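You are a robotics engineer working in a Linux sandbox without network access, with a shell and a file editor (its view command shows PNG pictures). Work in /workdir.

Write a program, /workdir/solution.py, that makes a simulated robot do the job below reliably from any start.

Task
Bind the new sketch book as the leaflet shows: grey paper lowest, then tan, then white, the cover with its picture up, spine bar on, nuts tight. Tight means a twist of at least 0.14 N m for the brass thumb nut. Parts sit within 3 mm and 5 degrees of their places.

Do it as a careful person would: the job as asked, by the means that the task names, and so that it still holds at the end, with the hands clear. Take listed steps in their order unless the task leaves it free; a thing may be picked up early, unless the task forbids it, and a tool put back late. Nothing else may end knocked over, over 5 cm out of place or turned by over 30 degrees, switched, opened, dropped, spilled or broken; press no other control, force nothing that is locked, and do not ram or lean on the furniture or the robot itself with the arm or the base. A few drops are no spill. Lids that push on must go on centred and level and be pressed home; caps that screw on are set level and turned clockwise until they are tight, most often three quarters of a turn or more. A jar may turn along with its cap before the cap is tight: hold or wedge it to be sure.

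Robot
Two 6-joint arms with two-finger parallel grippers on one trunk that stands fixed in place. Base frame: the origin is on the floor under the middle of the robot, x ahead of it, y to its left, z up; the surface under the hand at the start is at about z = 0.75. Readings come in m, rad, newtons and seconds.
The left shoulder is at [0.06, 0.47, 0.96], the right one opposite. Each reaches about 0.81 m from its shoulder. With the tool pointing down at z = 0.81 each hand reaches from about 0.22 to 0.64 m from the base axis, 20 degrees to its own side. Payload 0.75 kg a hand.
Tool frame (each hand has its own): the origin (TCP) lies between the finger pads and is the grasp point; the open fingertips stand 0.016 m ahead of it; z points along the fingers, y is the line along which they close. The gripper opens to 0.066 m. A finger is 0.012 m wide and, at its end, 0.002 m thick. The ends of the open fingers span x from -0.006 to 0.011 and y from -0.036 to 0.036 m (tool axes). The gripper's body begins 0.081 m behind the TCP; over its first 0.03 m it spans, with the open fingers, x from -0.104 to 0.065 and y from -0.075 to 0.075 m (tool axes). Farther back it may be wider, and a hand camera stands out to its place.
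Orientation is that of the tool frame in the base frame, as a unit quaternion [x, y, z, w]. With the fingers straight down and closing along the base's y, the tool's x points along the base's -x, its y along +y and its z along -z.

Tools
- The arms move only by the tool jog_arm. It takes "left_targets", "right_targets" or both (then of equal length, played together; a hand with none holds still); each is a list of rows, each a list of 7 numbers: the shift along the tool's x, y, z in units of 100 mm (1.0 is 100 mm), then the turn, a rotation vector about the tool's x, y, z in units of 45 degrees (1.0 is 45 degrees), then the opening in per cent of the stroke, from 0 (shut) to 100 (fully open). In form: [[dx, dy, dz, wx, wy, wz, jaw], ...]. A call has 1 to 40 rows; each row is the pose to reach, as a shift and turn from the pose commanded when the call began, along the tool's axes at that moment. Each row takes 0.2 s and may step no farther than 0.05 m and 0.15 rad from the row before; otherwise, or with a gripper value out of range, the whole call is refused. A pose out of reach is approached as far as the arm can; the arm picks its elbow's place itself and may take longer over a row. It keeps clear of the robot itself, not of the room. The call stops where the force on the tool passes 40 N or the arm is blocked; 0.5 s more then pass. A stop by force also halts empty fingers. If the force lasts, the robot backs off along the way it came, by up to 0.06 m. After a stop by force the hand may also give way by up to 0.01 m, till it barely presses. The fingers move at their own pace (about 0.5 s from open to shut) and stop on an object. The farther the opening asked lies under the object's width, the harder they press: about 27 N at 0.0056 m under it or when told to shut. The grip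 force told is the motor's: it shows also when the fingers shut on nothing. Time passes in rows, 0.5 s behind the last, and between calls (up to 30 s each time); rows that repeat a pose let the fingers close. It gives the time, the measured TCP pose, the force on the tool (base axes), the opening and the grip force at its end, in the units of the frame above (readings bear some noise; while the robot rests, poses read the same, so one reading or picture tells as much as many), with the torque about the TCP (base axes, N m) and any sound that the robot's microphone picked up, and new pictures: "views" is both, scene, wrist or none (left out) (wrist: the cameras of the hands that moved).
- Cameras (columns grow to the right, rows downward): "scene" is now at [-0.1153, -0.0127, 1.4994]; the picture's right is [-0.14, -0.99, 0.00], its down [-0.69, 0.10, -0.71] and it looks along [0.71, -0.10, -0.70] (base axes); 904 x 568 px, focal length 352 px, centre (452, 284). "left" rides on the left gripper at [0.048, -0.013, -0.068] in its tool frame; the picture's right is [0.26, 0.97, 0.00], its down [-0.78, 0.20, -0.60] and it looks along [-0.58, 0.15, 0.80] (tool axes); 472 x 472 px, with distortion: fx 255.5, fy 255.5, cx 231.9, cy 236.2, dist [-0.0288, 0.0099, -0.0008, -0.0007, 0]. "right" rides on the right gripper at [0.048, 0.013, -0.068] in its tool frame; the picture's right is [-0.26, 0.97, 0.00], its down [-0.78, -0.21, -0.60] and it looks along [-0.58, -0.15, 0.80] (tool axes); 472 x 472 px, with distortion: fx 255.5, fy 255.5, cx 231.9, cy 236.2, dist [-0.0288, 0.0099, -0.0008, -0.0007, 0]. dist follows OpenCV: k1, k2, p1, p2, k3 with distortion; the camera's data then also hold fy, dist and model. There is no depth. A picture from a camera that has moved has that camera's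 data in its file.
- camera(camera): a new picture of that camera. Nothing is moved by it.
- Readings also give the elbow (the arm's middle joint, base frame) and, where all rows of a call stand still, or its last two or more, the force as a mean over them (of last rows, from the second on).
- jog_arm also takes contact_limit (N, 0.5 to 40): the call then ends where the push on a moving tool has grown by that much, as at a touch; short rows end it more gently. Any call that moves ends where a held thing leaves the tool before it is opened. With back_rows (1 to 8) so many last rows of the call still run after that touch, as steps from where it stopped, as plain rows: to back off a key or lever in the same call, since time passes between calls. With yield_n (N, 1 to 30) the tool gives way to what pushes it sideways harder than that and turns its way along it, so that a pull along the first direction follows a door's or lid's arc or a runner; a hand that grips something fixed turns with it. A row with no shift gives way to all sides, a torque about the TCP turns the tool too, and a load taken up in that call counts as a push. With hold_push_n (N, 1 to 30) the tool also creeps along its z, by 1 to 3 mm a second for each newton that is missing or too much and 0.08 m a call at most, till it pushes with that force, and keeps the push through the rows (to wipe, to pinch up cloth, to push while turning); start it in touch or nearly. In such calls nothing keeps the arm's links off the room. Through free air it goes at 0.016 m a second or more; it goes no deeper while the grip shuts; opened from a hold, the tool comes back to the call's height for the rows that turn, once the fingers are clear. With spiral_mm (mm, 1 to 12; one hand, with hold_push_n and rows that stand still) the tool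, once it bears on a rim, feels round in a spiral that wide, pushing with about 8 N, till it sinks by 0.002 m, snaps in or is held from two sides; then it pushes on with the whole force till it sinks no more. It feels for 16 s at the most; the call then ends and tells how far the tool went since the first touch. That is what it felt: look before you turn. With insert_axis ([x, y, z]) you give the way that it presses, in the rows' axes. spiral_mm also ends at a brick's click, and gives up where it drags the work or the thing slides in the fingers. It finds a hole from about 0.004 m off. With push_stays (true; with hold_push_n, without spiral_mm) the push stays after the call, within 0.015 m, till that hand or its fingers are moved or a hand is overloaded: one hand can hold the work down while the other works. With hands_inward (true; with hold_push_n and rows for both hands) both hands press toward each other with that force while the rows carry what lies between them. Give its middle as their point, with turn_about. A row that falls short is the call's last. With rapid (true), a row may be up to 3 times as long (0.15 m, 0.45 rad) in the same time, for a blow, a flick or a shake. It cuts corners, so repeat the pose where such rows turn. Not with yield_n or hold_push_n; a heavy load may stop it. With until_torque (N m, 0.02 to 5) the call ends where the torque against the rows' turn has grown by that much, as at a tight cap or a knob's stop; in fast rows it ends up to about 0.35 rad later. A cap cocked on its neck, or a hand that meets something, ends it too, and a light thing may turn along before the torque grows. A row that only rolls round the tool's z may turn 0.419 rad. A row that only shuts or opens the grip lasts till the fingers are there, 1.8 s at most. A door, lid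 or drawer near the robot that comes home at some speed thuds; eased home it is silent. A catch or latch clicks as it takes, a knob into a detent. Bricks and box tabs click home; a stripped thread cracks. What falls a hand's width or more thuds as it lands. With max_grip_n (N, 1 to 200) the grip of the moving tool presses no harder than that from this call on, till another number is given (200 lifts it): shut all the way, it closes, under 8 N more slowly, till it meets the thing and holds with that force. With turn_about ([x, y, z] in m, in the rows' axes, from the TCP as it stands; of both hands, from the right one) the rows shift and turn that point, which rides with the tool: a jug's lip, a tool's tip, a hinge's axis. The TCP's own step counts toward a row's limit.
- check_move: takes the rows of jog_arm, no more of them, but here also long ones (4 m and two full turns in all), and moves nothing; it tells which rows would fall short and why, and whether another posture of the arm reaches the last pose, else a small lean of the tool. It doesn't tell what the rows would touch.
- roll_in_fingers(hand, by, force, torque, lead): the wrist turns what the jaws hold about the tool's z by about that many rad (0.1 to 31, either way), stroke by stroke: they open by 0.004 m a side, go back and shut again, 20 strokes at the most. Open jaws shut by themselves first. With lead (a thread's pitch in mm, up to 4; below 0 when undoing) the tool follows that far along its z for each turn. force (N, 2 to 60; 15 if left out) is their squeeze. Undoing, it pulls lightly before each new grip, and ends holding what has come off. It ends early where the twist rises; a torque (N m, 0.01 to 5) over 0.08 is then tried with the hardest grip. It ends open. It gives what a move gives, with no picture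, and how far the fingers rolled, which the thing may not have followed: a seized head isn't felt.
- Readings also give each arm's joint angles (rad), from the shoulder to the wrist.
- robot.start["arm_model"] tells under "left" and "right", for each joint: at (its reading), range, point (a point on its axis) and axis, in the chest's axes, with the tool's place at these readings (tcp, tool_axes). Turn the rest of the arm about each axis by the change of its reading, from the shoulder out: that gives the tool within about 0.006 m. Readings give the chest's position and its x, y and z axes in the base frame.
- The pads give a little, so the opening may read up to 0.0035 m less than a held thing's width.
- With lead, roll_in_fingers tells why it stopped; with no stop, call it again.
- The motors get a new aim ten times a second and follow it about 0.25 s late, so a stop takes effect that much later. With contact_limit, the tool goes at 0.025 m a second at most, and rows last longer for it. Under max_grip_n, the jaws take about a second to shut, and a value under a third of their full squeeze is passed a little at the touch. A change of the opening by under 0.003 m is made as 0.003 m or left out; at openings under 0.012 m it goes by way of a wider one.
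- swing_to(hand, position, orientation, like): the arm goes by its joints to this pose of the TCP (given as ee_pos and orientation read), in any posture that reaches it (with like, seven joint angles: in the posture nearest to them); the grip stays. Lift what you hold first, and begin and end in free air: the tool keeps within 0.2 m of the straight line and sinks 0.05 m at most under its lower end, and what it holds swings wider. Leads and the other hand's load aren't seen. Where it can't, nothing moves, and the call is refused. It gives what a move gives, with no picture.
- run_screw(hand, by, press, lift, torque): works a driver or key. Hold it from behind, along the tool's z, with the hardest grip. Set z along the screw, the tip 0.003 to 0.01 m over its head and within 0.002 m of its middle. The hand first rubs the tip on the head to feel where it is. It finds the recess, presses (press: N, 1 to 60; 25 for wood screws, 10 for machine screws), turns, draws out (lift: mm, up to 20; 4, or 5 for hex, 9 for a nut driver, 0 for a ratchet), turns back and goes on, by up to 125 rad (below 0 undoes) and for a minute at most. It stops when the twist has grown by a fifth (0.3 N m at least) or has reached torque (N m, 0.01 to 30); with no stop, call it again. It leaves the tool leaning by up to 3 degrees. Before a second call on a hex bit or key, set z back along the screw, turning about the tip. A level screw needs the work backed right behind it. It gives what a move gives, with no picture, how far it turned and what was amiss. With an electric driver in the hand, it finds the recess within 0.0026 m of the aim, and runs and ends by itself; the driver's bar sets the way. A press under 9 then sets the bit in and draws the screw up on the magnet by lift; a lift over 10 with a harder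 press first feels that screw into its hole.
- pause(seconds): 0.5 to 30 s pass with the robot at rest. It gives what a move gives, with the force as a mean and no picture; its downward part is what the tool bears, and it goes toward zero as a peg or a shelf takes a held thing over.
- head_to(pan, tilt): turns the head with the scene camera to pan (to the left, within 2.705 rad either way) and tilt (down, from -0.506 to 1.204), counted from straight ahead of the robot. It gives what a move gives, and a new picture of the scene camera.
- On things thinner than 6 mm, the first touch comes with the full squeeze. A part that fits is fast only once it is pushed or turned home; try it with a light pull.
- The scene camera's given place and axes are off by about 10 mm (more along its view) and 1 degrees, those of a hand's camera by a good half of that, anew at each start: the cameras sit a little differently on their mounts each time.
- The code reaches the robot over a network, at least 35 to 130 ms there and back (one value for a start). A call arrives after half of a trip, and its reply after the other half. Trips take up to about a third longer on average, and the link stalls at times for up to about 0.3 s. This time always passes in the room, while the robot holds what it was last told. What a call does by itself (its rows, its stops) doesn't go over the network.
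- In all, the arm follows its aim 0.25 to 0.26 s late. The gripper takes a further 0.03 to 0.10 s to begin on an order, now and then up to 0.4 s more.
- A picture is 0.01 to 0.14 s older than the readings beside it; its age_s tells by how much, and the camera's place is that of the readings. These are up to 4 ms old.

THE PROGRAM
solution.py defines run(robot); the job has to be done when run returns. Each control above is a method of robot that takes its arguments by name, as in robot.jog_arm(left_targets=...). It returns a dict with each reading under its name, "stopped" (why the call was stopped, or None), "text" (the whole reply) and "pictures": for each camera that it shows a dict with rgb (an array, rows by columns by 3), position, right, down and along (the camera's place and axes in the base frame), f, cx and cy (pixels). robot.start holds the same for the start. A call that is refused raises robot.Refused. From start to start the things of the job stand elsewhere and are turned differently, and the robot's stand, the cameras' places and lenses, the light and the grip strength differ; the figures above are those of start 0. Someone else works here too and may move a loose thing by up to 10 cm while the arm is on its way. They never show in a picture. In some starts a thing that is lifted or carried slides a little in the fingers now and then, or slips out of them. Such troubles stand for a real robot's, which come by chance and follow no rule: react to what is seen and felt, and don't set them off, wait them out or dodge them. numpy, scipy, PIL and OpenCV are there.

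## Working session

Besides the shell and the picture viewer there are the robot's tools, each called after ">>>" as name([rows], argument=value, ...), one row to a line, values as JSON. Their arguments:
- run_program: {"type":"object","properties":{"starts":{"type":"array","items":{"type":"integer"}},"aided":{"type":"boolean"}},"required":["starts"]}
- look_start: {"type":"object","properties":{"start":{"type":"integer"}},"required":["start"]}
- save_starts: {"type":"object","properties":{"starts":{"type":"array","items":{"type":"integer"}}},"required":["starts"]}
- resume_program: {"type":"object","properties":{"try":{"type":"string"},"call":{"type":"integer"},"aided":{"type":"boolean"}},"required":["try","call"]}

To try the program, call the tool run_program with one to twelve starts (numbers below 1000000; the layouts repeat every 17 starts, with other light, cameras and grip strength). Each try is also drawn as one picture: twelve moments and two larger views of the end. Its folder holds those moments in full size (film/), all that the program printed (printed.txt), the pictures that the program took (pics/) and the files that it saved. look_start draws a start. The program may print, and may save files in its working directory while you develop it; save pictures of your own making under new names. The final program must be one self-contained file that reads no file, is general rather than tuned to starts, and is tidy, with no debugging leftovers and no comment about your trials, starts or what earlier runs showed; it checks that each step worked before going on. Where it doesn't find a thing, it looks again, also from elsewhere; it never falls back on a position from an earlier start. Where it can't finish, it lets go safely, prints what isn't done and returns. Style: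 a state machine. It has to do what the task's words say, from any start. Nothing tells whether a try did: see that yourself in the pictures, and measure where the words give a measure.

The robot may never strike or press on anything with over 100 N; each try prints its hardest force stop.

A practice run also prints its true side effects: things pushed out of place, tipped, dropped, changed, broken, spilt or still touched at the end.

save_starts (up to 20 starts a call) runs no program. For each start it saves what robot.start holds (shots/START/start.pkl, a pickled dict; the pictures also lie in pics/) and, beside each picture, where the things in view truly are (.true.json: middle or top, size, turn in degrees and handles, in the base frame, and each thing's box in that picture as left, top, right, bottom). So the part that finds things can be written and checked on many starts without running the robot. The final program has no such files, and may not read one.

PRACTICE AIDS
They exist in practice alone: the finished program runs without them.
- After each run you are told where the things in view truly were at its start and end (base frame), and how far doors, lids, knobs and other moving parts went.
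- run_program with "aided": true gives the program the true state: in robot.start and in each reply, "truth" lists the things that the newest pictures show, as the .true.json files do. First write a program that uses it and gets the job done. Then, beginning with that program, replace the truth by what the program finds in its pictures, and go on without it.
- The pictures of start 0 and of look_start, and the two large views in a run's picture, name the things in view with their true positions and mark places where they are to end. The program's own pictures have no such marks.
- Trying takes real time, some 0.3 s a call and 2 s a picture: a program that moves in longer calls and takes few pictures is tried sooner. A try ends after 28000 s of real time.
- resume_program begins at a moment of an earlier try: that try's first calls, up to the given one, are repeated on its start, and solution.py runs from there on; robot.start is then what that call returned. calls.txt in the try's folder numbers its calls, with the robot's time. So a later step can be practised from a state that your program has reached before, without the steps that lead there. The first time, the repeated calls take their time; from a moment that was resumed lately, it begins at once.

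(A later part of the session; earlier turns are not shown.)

View /workdir/v/a.png

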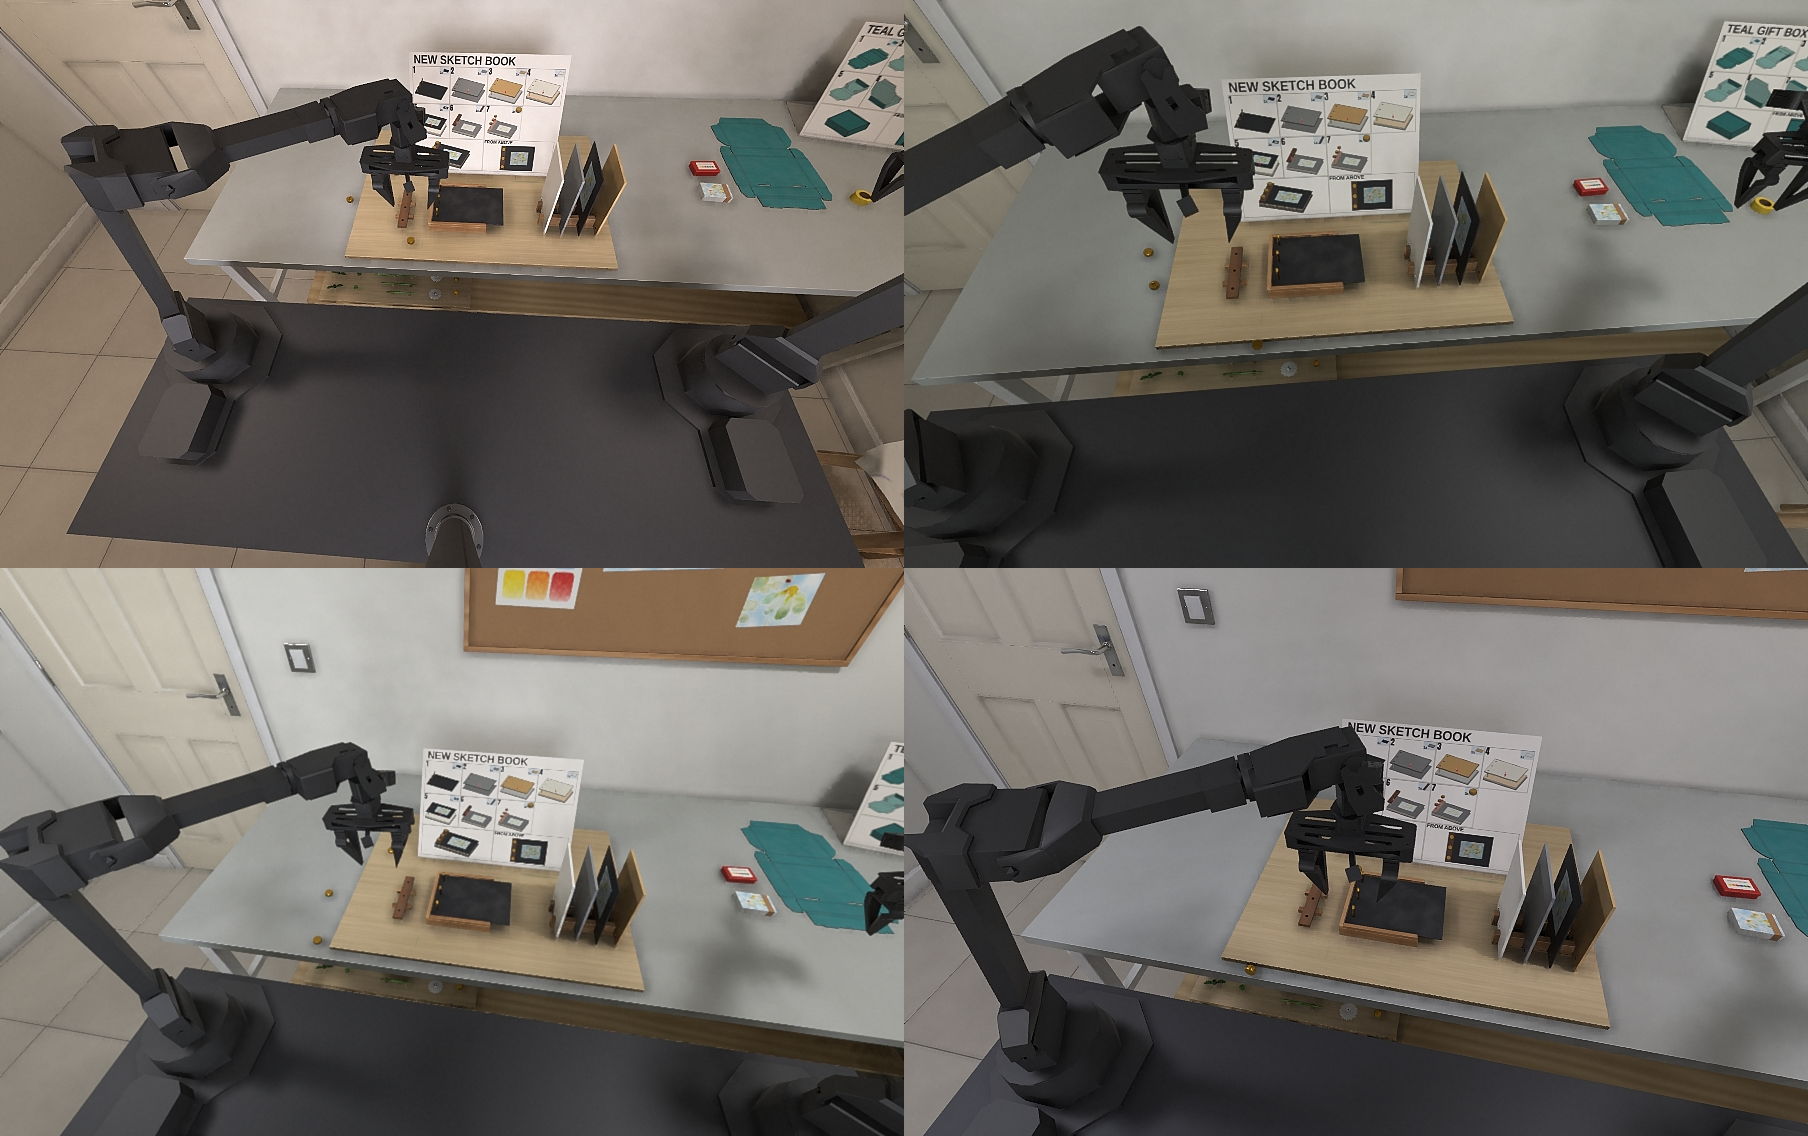

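View /workdir/v/b.png

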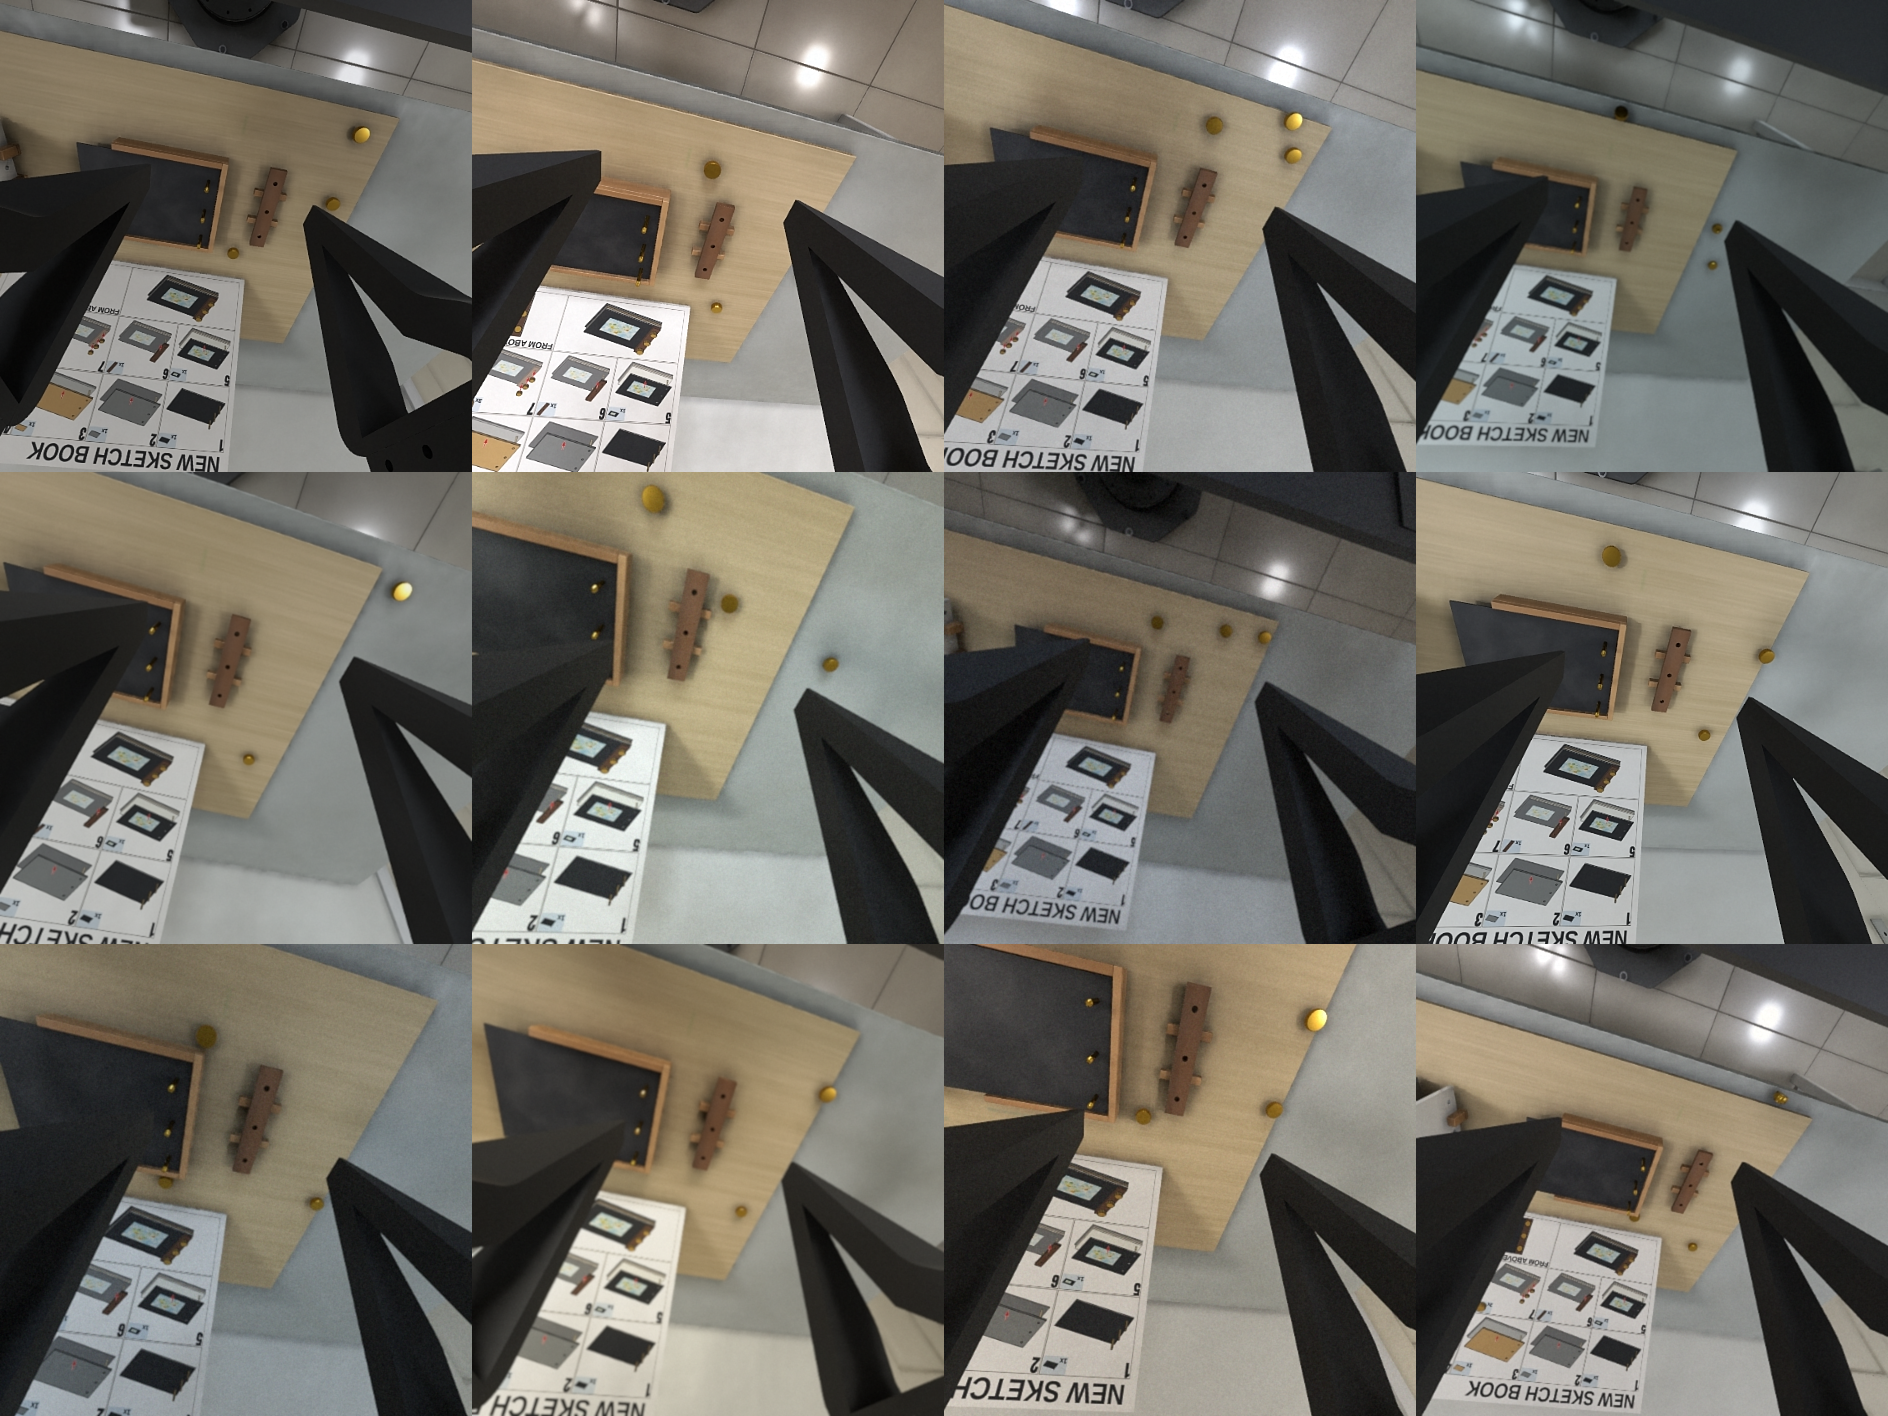

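View /workdir/v/c.png

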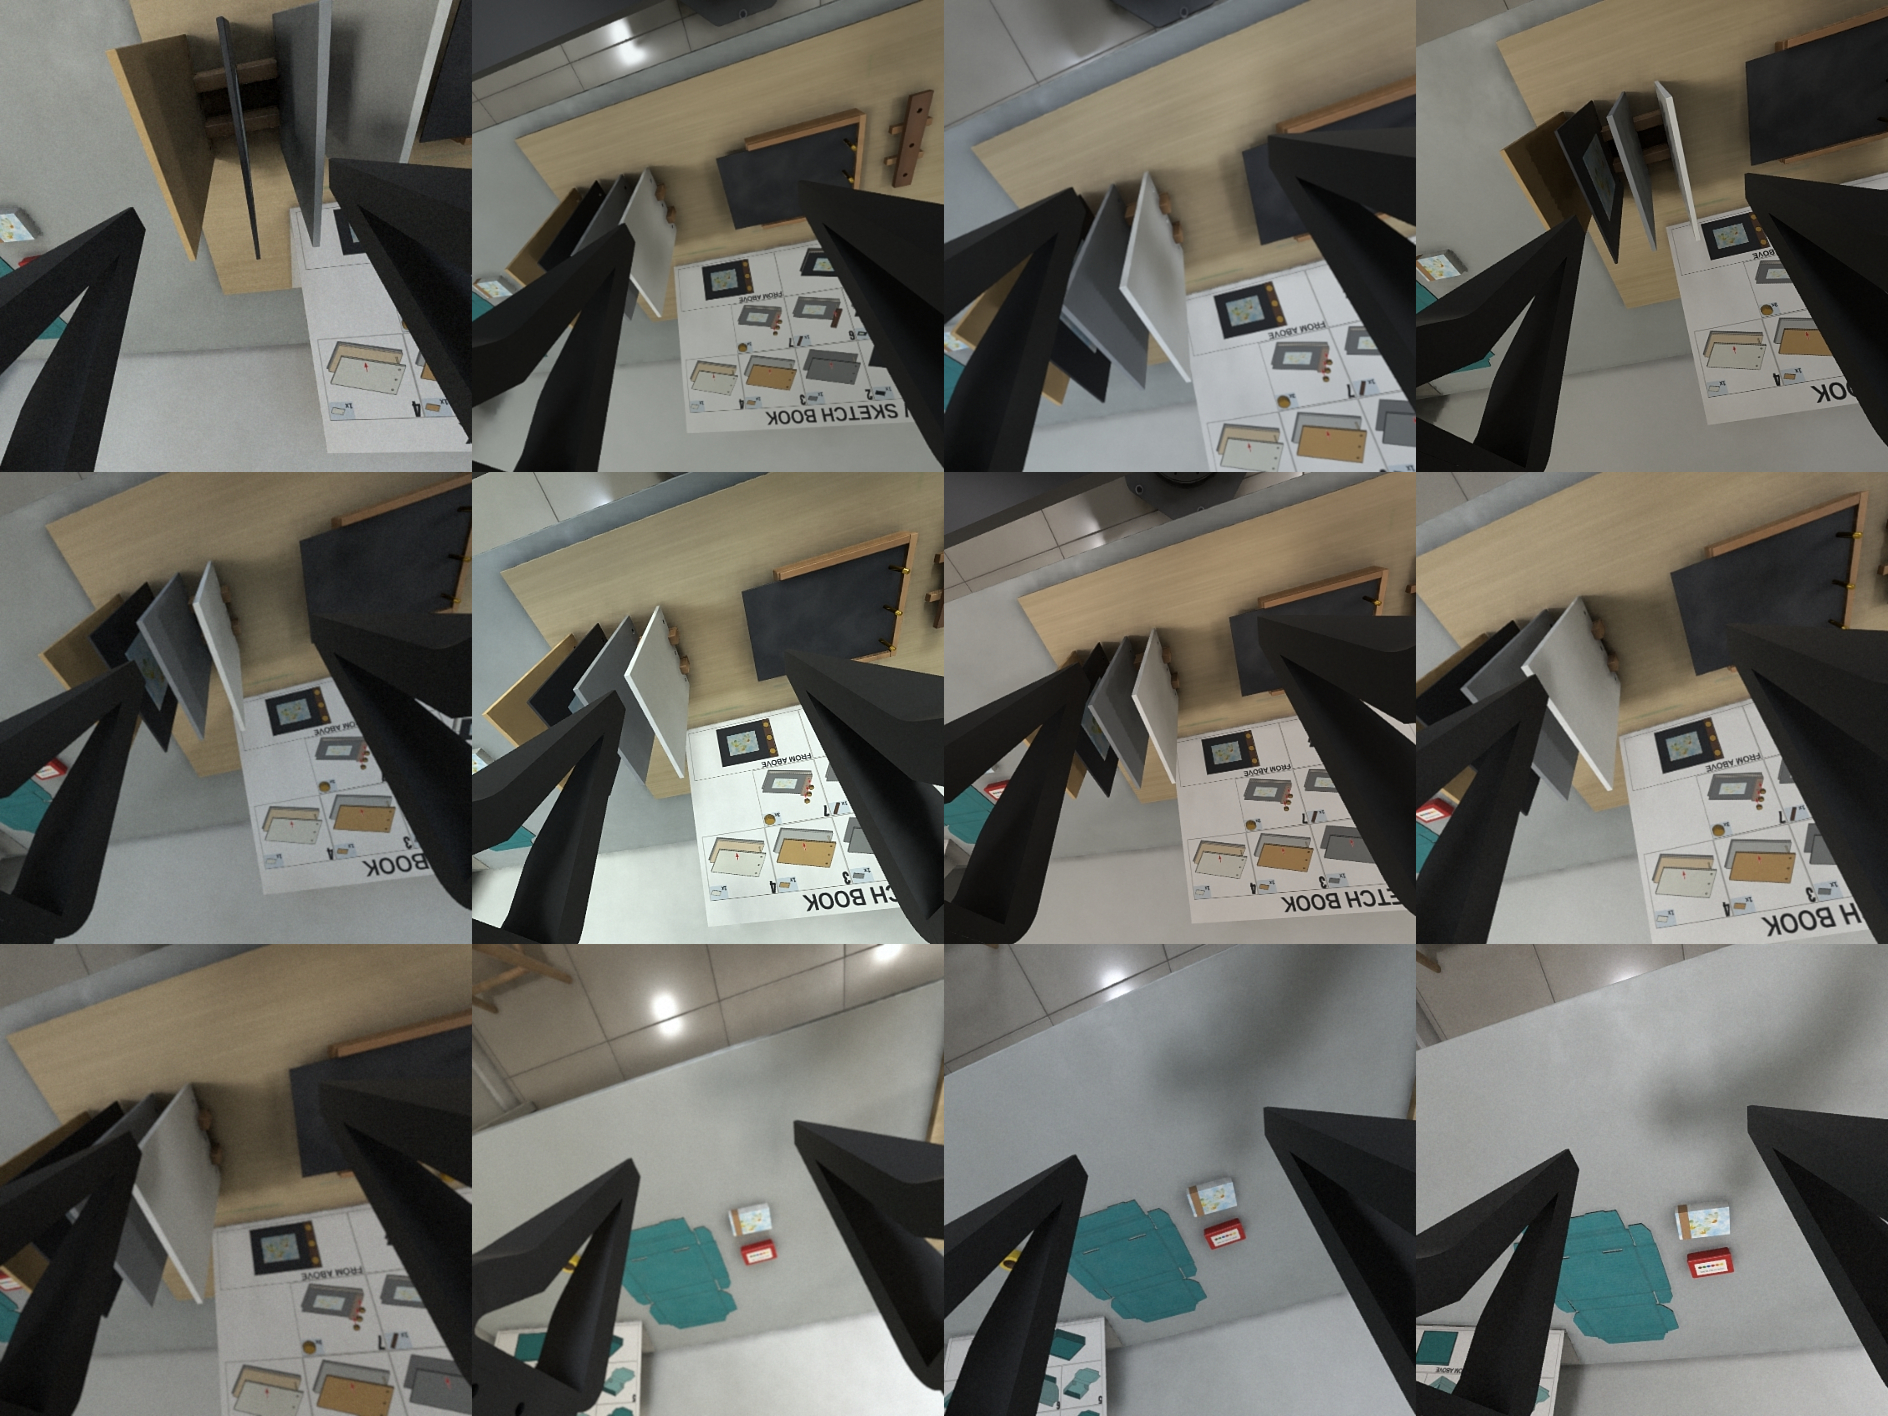

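>>> look_start(start=14)

```text
time_s: 0.0
left_ee_pos: [0.2706, 0.1053, 1.0626]
left_orientation: [0.001, 1.0, 0.003, -0.003]
left_wrist_force: [-0.4, 0.2, -0.6]
left_torque: [0.02, 0.0, -0.02]
left_grip_width: 0.0661
left_finger_force: 0.0
left_joint angles: [1.045, 0.222, 0.0, 1.274, 0.002, 1.655, 1.044]
left_elbow: [0.122, 0.3631, 1.24]
right_ee_pos: [0.337, -0.707, 1.0548]
right_orientation: [0.0, 1.0, 0.011, -0.015]
right_wrist_force: [-0.3, -0.2, -0.3]
right_torque: [0.04, 0.03, 0.02]
right_grip_width: 0.0661
right_finger_force: 0.1
right_joint angles: [-0.707, 0.042, 0.0, 1.538, -0.002, 1.599, -0.707]
right_elbow: [0.1149, -0.5169, 1.257]
chest position: [-0.0, -0.0002, 0.9599]
chest axes: [[1.0, 0.0, 0.0], [0.0, 1.0, 0.0], [0.0, 0.0, 1.0]]
head pan, tilt: [0.197, 0.75]
pictures: runs/002_start14/pics/000_scene.png, runs/002_start14/pics/000_right.png, runs/002_start14/pics/000_left.png
```

```bash
mkdir -p /workdir/dev && cd /workdir && cat > dev/base.py <<'E'
import math, json, pickle
import numpy as np, cv2
from scipy.spatial.transform import Rotation as Rot

def rv(v): return Rot.from_rotvec(np.asarray(v,float)).as_matrix()
def logr(R): return Rot.from_matrix(R).as_rotvec()
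def Rx(d): return rv([math.radians(d),0,0])
def Ry(d): return rv([0,math.radians(d),0])
def Rz(d): return rv([0,0,math.radians(d)])
DOWN=np.diag([-1.,1,-1])
np.set_printoptions(precision=4,suppress=True,linewidth=160)

class Bot:
    def __init__(s,robot):
        s.r=robot; s.last=robot.start; s.jaw={h:(100. if robot.start[h+'_grip_width']>0.06 else 0.) for h in('left','right')}
        s.log=[]
    def pose(s,h):
        return np.array(s.last[h+'_ee_pos']),Rot.from_quat(s.last[h+'_orientation']).as_matrix()
    def q(s,h): return np.array(s.last[h+'_joint angles'])
    def rows(s,h,p,R,jaw=None,step=0.04,turn=0.12,hold=0):
        p0,R0=s.pose(h)
        d=R0.T@(np.asarray(p)-p0); w=logr(R0.T@R)
        n=max(1,int(math.ceil(max(np.linalg.norm(d)/step,np.linalg.norm(w)/turn))))
        if jaw is not None: s.jaw[h]=jaw
        return [list(d*k/n*10)+list(w*k/n/(math.pi/4))+[s.jaw[h]] for k in list(range(1,n+1))+[n]*hold]
    def jog(s,h,rows,**kw):
        s.last=s.r.jog_arm(**{h+'_targets':[[float(x) for x in r] for r in rows]},**kw)
        if s.last['stopped']: print('STOPPED',s.last['stopped'])
        return s.last
    def move(s,h,p,R,jaw=None,step=0.04,turn=0.12,hold=0,**kw):
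        return s.jog(h,s.rows(h,p,R,jaw,step,turn,hold),**kw)
    def shift(s,h,d,w=(0,0,0),**kw):
        p,R=s.pose(h)
        return s.move(h,p+np.asarray(d),rv(w)@R,**kw)
    def err(s,h,p,R):
        a,B=s.pose(h); return (a-p)*1000,np.degrees(logr(B@R.T))
    def pic(s,c,name=None):
        r=s.r.camera(camera=c)
        s.last={**s.last,**r}
        P=r['pictures'][c]
        if name:
            pickle.dump({**{k:v for k,v in s.last.items() if k!='pictures'},'pic':P},open(name+'.pkl','wb'))
        return P
def truth(r,name):
    t=r['truth']
    if isinstance(t,dict): t=t.get('things',t)
    return [x for x in t if x['name']==name]
E
cat > dev/mk.sh <<'E'
#!/bin/bash
cat "$@" > /workdir/solution.py
E
chmod +x dev/mk.sh
cat > dev/e1.py <<'E'

def run(robot):
    b=Bot(robot)
    print(robot.start.get('truth'))
    def go(h,p,R,name,n=2):
        for i in range(n):
            b.move(h,np.array(p),R)
            print(name,b.err(h,np.array(p),R),b.q(h),b.last[h+'_wrist_force'])
        b.pic(h,name)
    go('left',[0.46,0.038,0.90],DOWN,'a')
    print(b.last['text'])
    go('left',[0.46,0.038,0.85],DOWN,'b')
    go('left',[0.475,0.038,0.835],DOWN,'c')
    go('left',[0.46,0.13,0.82],DOWN,'d')
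    go('left',[0.543,0.226,0.80],DOWN,'e')
    go('left',[0.543,0.226,0.78],DOWN,'f')
    go('left',[0.50,0.13,0.90],DOWN,'g',1)
    go('left',[0.55,0.0,0.93],Ry(-30)@DOWN,'h')
    go('left',[0.55,-0.16,0.93],Ry(-30)@DOWN,'i')
    go('left',[0.45,-0.10,0.90],Rz(-60)@DOWN,'j')
    go('left',[0.45,-0.16,0.86],Rz(-80)@DOWN,'k')
    go('left',[0.45,0.1,0.95],DOWN,'l')
    go('right',[0.30,-0.3,1.0],DOWN,'m')
    go('right',[0.32,-0.3,0.86],DOWN,'n')
    b.pic('scene','s')
E
dev/mk.sh dev/base.py dev/e1.py
```

```text
(no output)
```

>>> run_program(starts=[0], aided=true)

```text
start 0: the program ran to its end; ended at 27 s after 42 calls; force stops 0; side effects: none; picture: runs/003_start0/film.png
truly, at the start (base frame, m): back cover with posts middle [0.475, -0.045, 0.804], turned -90.0 degrees; grey paper block middle [0.465, -0.295, 0.86], turned 161.0 degrees; tan paper block middle [0.465, -0.385, 0.86], turned 139.0 degrees; white paper block middle [0.465, -0.25, 0.86], turned 147.0 degrees; front cover with daisies middle [0.465, -0.338, 0.863], turned 90.0 degrees; spine bar middle [0.465, 0.13, 0.776], turned -90.0 degrees; brass thumb nut middle [0.543, 0.226, 0.769], turned 48.0 degrees; brass thumb nut middle [0.502, 0.076, 0.769], turned -131.0 degrees; brass thumb nut middle [0.317, 0.269, 0.769], turned 124.0 degrees; binding drawing board middle [0.565, -0.08, 0.773], turned -90.0 degrees; leaflet middle [0.722, -0.08, 0.895], turned -90.0 degrees
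truly, at the end (base frame, m): back cover with posts middle [0.468, -0.001, 0.804], turned -91.0 degrees; grey paper block middle [0.451, -0.25, 0.86], turned -159.0 degrees; tan paper block middle [0.448, -0.34, 0.86], turned -158.0 degrees; white paper block middle [0.452, -0.205, 0.86], turned -160.0 degrees; front cover with daisies middle [0.449, -0.293, 0.863], turned 88.0 degrees; spine bar middle [0.44, 0.171, 0.776], turned -108.0 degrees; brass thumb nut middle [0.544, 0.272, 0.769], turned 54.0 degrees; brass thumb nut middle [0.498, 0.12, 0.769], turned -133.0 degrees; brass thumb nut middle [0.319, 0.318, 0.769], turned 122.0 degrees; binding drawing board middle [0.557, -0.038, 0.773], turned -92.0 degrees; leaflet middle [0.713, -0.042, 0.895], turned -92.0 degrees
42,  0.4583])) [ 0.447  0.799  0.     1.131 -0.01   1.187  0.457] [-10.1, 5.6, 0.8]
e (array([1.8, 2.9, 0.8]), array([ 0.2292,  0.1146, -0.2292])) [ 0.463  0.848  0.     1.11  -0.002  1.187  0.459] [-10.8, 5.2, 0.3]
f (array([ 4.6, -3.5,  7.1]), array([-0.8021, -0.9167,  0.1146])) [0.468 0.873 0.    1.112 0.005 1.138 0.466] [3.9, -2.0, 2.7]
f (array([ 2.6, -2. ,  0.6]), array([-0.4584, -0.3438,  0.2292])) [0.468 0.881 0.    1.115 0.003 1.134 0.469] [6.9, -2.5, 8.0]
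g (array([ -6. ,   3.5, -29.7]), array([ 2.0621,  2.4058, -0.2291])) [ 0.661  0.845  0.     0.874 -0.003  1.478  0.656] [-3.3, 2.2, -3.4]
h (array([-19.4,  46.6,   1.1]), array([-0.2514, 10.1898,  0.0514])) [ 0.81   1.079  0.     0.257 -0.244  1.562  0.784] [-4.3, 5.3, -0.9]
h (array([-19.1,  45.4,   0.4]), array([-0.1405,  9.8513,  0.0811])) [ 0.812  1.087  0.     0.244 -0.251  1.564  0.784] [-3.6, 3.0, 1.1]
i (array([-18.6, 204.6,   0. ]), array([-0.2217,  9.7184, -0.0594])) [ 0.813  1.096  0.     0.227 -0.251  1.567  0.782] [-2.4, 4.1, 0.6]
i (array([-19.5, 203.2,   0.1]), array([ 0.0297,  9.4928, -0.1108])) [ 0.817  1.1    0.     0.223 -0.258  1.569  0.782] [-1.8, 1.4, 1.6]
j (array([ 77.9, 140.4,  29.3]), array([-10.5919, -18.3457,  57.9675])) [ 0.82   1.103  0.     0.216 -0.253  1.571  0.764] [-2.2, 0.9, 0.9]
j (array([ 76.2, 138.8,  28.7]), array([-10.5539, -18.0396,  57.1794])) [ 0.824  1.103  0.     0.218 -0.248  1.573  0.752] [-1.1, 1.6, 1.1]
k (array([ 74.2, 197. ,  60.9]), array([-13.2716, -16.3955,  75.6033])) [ 0.827  1.093  0.     0.264 -0.244  1.546  0.74 ] [2.9, -2.3, 1.0]
k (array([ 71.8, 193.3,  65.4]), array([-13.7187, -15.7721,  73.7693])) [ 0.831  1.103  0.     0.229 -0.232  1.562  0.707] [-1.6, 2.9, 0.5]
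l (array([  0.5,  -2.4, -16.6]), array([ 0.8021,  0.3438, -0.4584])) [ 0.763  0.721  0.     0.895 -0.005  1.541  0.754] [10.3, -10.5, 0.8]
l (array([-3. ,  3.2, -5. ]), array([0.6875, 1.1459, 0.    ])) [0.757 0.696 0.    0.899 0.005 1.571 0.756] [0.2, -1.4, -3.1]
m (array([ 4.7, -0.8, -2.2]), array([-0.573 ,  0.3438,  0.    ])) [ 0.607 -0.169  0.     1.97  -0.003  1.353  0.607] [5.7, 4.1, 1.0]
m (array([-2. ,  0.5, -0.4]), array([-0.3438,  0.    ,  0.1146])) [ 0.625 -0.194  0.     1.986 -0.003  1.351  0.623] [5.6, 3.9, 2.1]
n (array([ 0.4,  3.9, 10. ]), array([ 1.0312, -1.375 , -0.1146])) [0.588 0.045 0.    2.201 0.003 0.867 0.586] [0.4, 0.0, 2.9]
n (array([ 0.2,  0.1, -1.4]), array([ 0.1146,  0.    , -0.1146])) [0.578 0.08  0.    2.203 0.002 0.859 0.579] [-0.3, 1.0, 3.7]
```

```bash
cd /workdir/runs/003_start0 && ls . pics film && cat printed.txt | cut -c1-1500 && cat calls.txt
```

```text
.:
a.pkl
b.pkl
c.pkl
calls.txt
d.pkl
e.pkl
f.pkl
film
film.png
g.pkl
h.pkl
i.pkl
j.pkl
k.pkl
l.pkl
m.pkl
n.pkl
pics
printed.txt
s.pkl
solution.py

film:
00_0s.png
01_6s.png
02_6s.png
03_11s.png
04_16s.png
05_16s.png
06_22s.png
07_22s.png
08_27s.png
09_27s.png
10_27s.png
11_27s.png

pics:
000_left.json
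000_left.png
000_right.json
000_right.png
000_scene.json
000_scene.png
003_left.json
003_left.png
006_left.json
006_left.png
010_left.json
010_left.png
013_left.json
013_left.png
016_left.json
016_left.png
020_left.json
020_left.png
022_left.json
022_left.png
025_left.json
025_left.png
029_left.json
029_left.png
032_left.json
032_left.png
035_left.json
035_left.png
039_left.json
039_left.png
042_right.json
042_right.png
046_right.json
046_right.png
047_scene.json
047_scene.png
[{'name': 'back cover with posts', 'centre': [0.475, -0.045, 0.804], 'size': [0.19, 0.135, 0.036], 'yaw': -90.0, 'tilt': 0, 'foot_top_z': [0.786, 0.822]}, {'name': 'grey paper block', 'centre': [0.465, -0.295, 0.86], 'size': [0.186, 0.131, 0.005], 'yaw': 161.0, 'tilt': 90, 'foot_top_z': [0.767, 0.953]}, {'name': 'tan paper block', 'centre': [0.465, -0.385, 0.86], 'size': [0.186, 0.131, 0.005], 'yaw': 139.0, 'tilt': 90, 'foot_top_z': [0.767, 0.953]}, {'name': 'white paper block', 'centre': [0.465, -0.25, 0.86], 'size': [0.186, 0.131, 0.005], 'yaw': 147.0, 'tilt': 90, 'foot_top_z': [0.767, 0.953]}, {'name': 'front cover with daisies', 'centre': [0.465, -0.338, 0.863], 'size': [0.19, 0.135, 0.003], 'yaw': 90.0, 'tilt': 91, 'foot_top_z': [0.767, 0.958]}, {'name': 'spine bar', 'centre': [0.465, 0.13, 0.776], 'size': [0.024, 0.135, 0.008], 'yaw': -90.0, 'tilt': 0, 'foot_top_z': [0.772, 0.78]}, {'name': 'brass thumb nut', 'centre': [0.543, 0.226, 0.769], 'size': [0.021, 0.021, 0.012], 'yaw': 48.0, 'tilt': 0, 'foot_top_z': [0.762, 0.775]}, {'name': 'brass thumb nut', 'centre': [0.502, 0.076, 0.769], 'size': [0.021, 0.021, 0.012], 'yaw': -131.0, 'tilt': 0, 'foot_top_z': [0.762, 0.775]}, {'name': 'brass thumb nut', 'centre': [0.317, 0.269, 0.769], 'size': [0.021, 0.021, 0.012], 'yaw': 124.0, 'tilt': 0, 'foot_top_z':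 [0.762, 0.775]}, {'name': 'binding drawing board', 'centre': [0.565, -0.08, 0.773], 'size': [0.7, 0.52, 0.046], 'yaw': -90.0, 'tilt': 0, 'foot_top_z': [0.75, 0.795]}, {'nam
a (array([-1.7, -1.5,  4. ]), array([-0.1146,  0.    ,  0.3438])) [0.827 1.114 0.    0.241 0.002 1.787 0.831] [-4.2, 4.4, -0.8]
a (array([-0.2, -0.9,  1.3]), array([ 0.    , -0.1146, -0.2292])) [0.826 1.117 0.    0.243 0.    1.782 0.82 ] [0.1, 0.4, 2.4]
taken
b (array([ -1.3,   5.3, -23.1]), array([ 1.6041,  1.3749, -0.2292])) [0.82  1.077 0.    0.571 0.    1.531 0.815] [13.0, -15.3, -0.3]
b (array([ 0.3,  0.9, -3.1]), array([0.    , 0.1146, 0.2292])) [0.822 1.038 0.    0.578 0.002 1.525 0.826] [4.5, -4.5, -2.6]
c (array([ 0.7, -4.6, 24.6]), array([-1.7186, -1.4895, -0.1146])) [0.81  1.114 0.    0.389 0.002 1.599 0.806] [-10.3, 10.6, -0.2]
c (array([ 0.2, -1.3,  3.8]), array([-0.4584, -0.2292, -0.1146])) [0.806 1.162 0.    0.36  0.002 1.611 0.803] [2.8, -3.6, 2.5]
d (array([ -5.7, -10.8, -11.4]), array([0.    , 0.9167, 0.    ])) [0.723 0.791 0.    1.192 0.01  1.171 0.717] [9.3, -14.7, 0.6]
d (array([-4.2,  0.7, -9.9]), array([ 0.3438,  1.2604, -0.3438])) [0.705 0.771 0.    1.223 0.01  1.166 0.693] [7.9, -15.9, -6.8]
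e (array([ 7.2, 11.7, 21.9]), array([-0.1146, -1.6042,  0.4583])) [ 0.447  0.799  0.     1.131 -0.01   1.187  0.457] [-10.1, 5.6, 0.8]
e (array([1.8, 2.9, 0.8]), array([ 0.2292,  0.1146, -0.2292])) [ 0.463  0.848  0.     1.11  -0.002  1.187  0.459] [-10.8, 5.2, 0.3]
f (array([ 4.6, -3.5,  7.1]), array([-0.8021, -0.9167,  0.1146])) [0.468 0.873 0.    1.112 0.005 1.138 0.466] [3.9, -2.0, 2.7]
f (array([ 2.6, -2. ,  0.6]), array([-0.4584, -0.3438,  0.2292])) [0.468 0.881 0.    1.115 0.003 1.134 0.469] [6.9, -2.5, 8.0]
g (array([ -6. ,   3.5, -29.7]), array([ 2.0621,  2.4058, -0.2291])) [ 0.661  0.845  0.     0.874 -0.003  1.478  0.656] [-3.3, 2.2, -3.4]
h (array([-19.4,  46.6,   1.1]), array([-0.2514, 10.1898,  0.0514])) [ 0.81   1.079  0.     0.257 -0.244  1.562  0.784] [-4.3, 5.3, -0.9]
h (array([-19.1,  45.4,   0.4]), array([-0.1405,  9.8513,  0.0811])) [ 0.812  1.087  0.     0.244 -0.251  1.564  0.784] [-3.6, 3.0, 1.1]
i (array([-18.6, 204.6,   0. ]), array([-0.2217,  9.7184, -0.0594])) [ 0.813  1.096  0.     0.227 -0.251  1.567  0.782] [-2.4, 4.1, 0.6]
i (array([-19.5, 203.2,   0.1]), array([ 0.0297,  9.4928, -0.1108])) [ 0.817  1.1    0.     0.223 -0.258  1.569  0.782] [-1.8, 1.4, 1.6]
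j (array([ 77.9, 140.4,  29.3]), array([-10.5919, -18.3457,  57.9675])) [ 0.82   1.103  0.     0.216 -0.253  1.571  0.764] [-2.2, 0.9, 0.9]
j (array([ 76.2, 138.8,  28.7]), array([-10.5539, -18.0396,  57.1794])) [ 0.824  1.103  0.     0.218 -0.248  1.573  0.752] [-1.1, 1.6, 1.1]
k (array([ 74.2, 197. ,  60.9]), array([-13.2716, -16.3955,  75.6033])) [ 0.827  1.093  0.     0.264 -0.244  1.546  0.74 ] [2.9, -2.3, 1.0]
k (array([ 71.8, 193.3,  65.4]), array([-13.7187, -15.7721,  73.7693])) [ 0.831  1.103  0.     0.229 -0.232  1.562  0.707] [-1.6, 2.9, 0.5]
l (array([  0.5,  -2.4, -16.6]), array([ 0.8021,  0.3438, -0.4584])) [ 0.763  0.721  0.     0.895 -0.005  1.541  0.754] [10.3, -10.5, 0.8]
l (array([-3. ,  3.2, -5. ]), array([0.6875, 1.1459, 0.    ])) [0.757 0.696 0.    0.899 0.005 1.571 0.756] [0.2, -1.4, -3.1]
m (array([ 4.7, -0.8, -2.2]), array([-0.573 ,  0.3438,  0.    ])) [ 0.607 -0.169  0.     1.97  -0.003  1.353  0.607] [5.7, 4.1, 1.0]
m (array([-2. ,  0.5, -0.4]), array([-0.3438,  0.    ,  0.1146])) [ 0.625 -0.194  0.     1.986 -0.003  1.351  0.623] [5.6, 3.9, 2.1]
n (array([ 0.4,  3.9, 10. ]), array([ 1.0312, -1.375 , -0.1146])) [0.588 0.045 0.    2.201 0.003 0.867 0.586] [0.4, 0.0, 2.9]
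n (array([ 0.2,  0.1, -1.4]), array([ 0.1146,  0.    , -0.1146])) [0.578 0.08  0.    2.203 0.002 0.859 0.579] [-0.3, 1.0, 3.7]
1 1.6 s jog_arm
2 2.4 s jog_arm
3 2.4 s camera
4 3.4 s jog_arm
5 4.2 s jog_arm
6 4.2 s camera
7 5.0 s jog_arm
8 5.8 s jog_arm
9 5.8 s camera
10 7.1 s jog_arm
11 7.8 s jog_arm
12 8.0 s camera
13 9.3 s jog_arm
14 10.3 s jog_arm
15 10.4 s camera
16 11.1 s jog_arm
17 11.9 s jog_arm
18 11.9 s camera
19 13.3 s jog_arm
20 13.4 s camera
21 14.8 s jog_arm
22 15.5 s jog_arm
23 15.7 s camera
24 16.5 s jog_arm
25 17.2 s jog_arm
26 17.3 s camera
27 18.1 s jog_arm
28 18.9 s jog_arm
29 18.9 s camera
30 19.7 s jog_arm
31 20.5 s jog_arm
32 20.5 s camera
33 21.7 s jog_arm
34 22.5 s jog_arm
35 22.6 s camera
36 23.9 s jog_arm
37 24.9 s jog_arm
38 24.9 s camera
39 26.3 s jog_arm
40 27.1 s jog_arm
41 27.1 s camera
42 27.2 s camera
```

View /workdir/runs/003_start0/film.png

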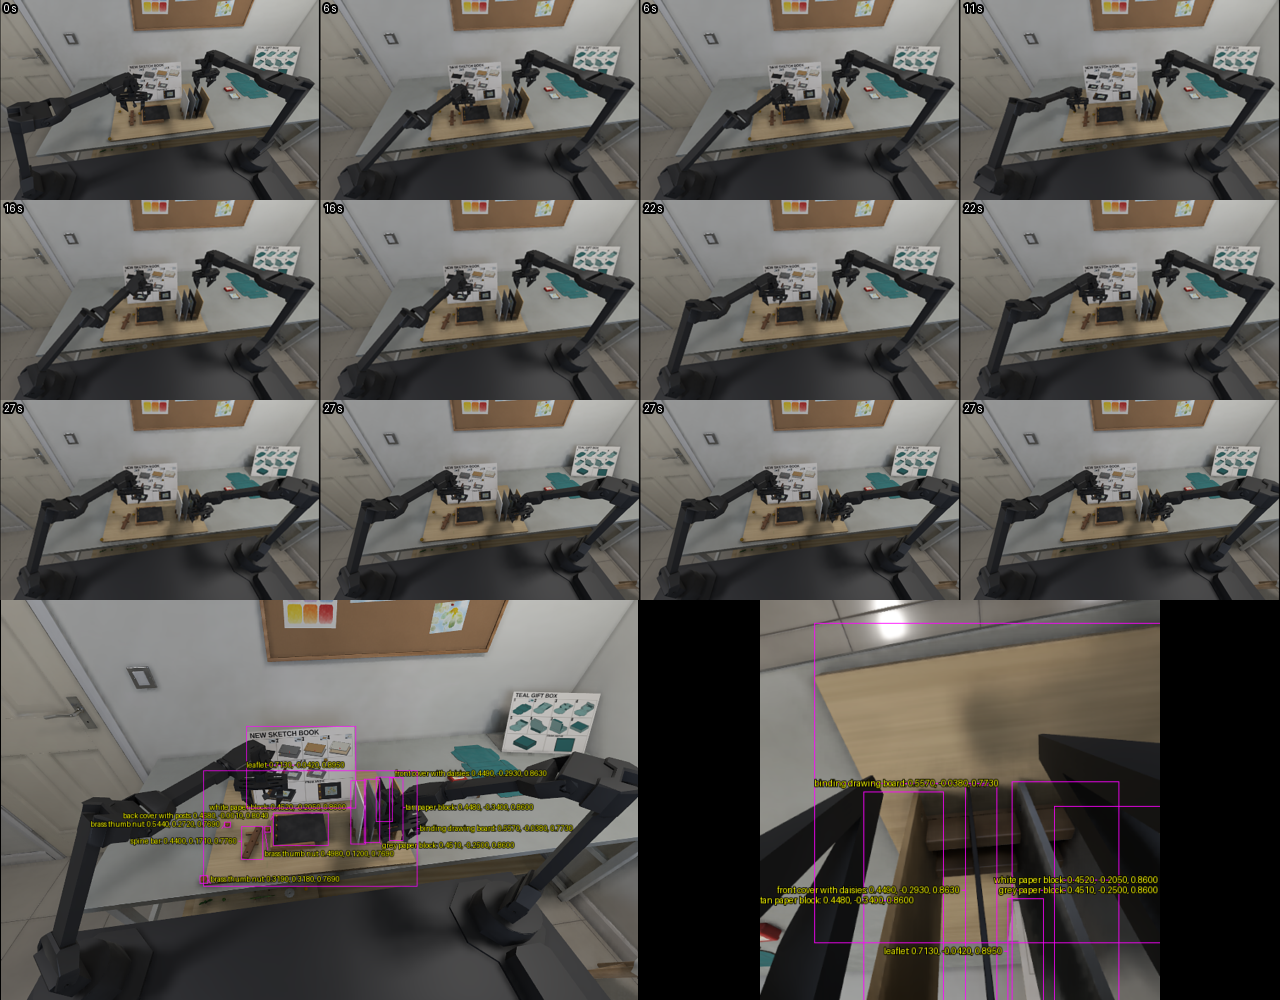

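```bash
cd /workdir && cat > dev/mont.py <<'E'
import sys,cv2,numpy as np,os
def mont(files,out,cols=3,scale=1.0,crop=None):
    ims=[]
    for f in files:
        im=cv2.imread(f) if isinstance(f,str) else f
        if crop: im=im[crop[1]:crop[3],crop[0]:crop[2]]
        im=cv2.resize(im,None,fx=scale,fy=scale,interpolation=cv2.INTER_CUBIC)
        if isinstance(f,str): cv2.putText(im,os.path.basename(f),(3,14),0,0.5,(255,0,255),1)
        ims.append(im)
    H=max(i.shape[0] for i in ims);W=max(i.shape[1] for i in ims)
    ims=[cv2.copyMakeBorder(i,0,H-i.shape[0],0,W-i.shape[1],0) for i in ims]
    while len(ims)%cols: ims.append(ims[0]*0)
    cv2.imwrite(out,np.vstack([np.hstack(ims[i:i+cols]) for i in range(0,len(ims),cols)]))
if __name__=='__main__':
    mont(sys.argv[4:],sys.argv[1],int(sys.argv[2]),float(sys.argv[3]))
E
cd runs/003_start0/pics && python3 ../../../dev/mont.py /workdir/v/a.png 3 1.35 003_left.png 006_left.png 010_left.png 013_left.png 016_left.png 020_left.png; python3 ../../../dev/mont.py /workdir/v/b.png 3 1.35 022_left.png 025_left.png 039_left.png 042_right.png 046_right.png
```

```text
(no output)
```

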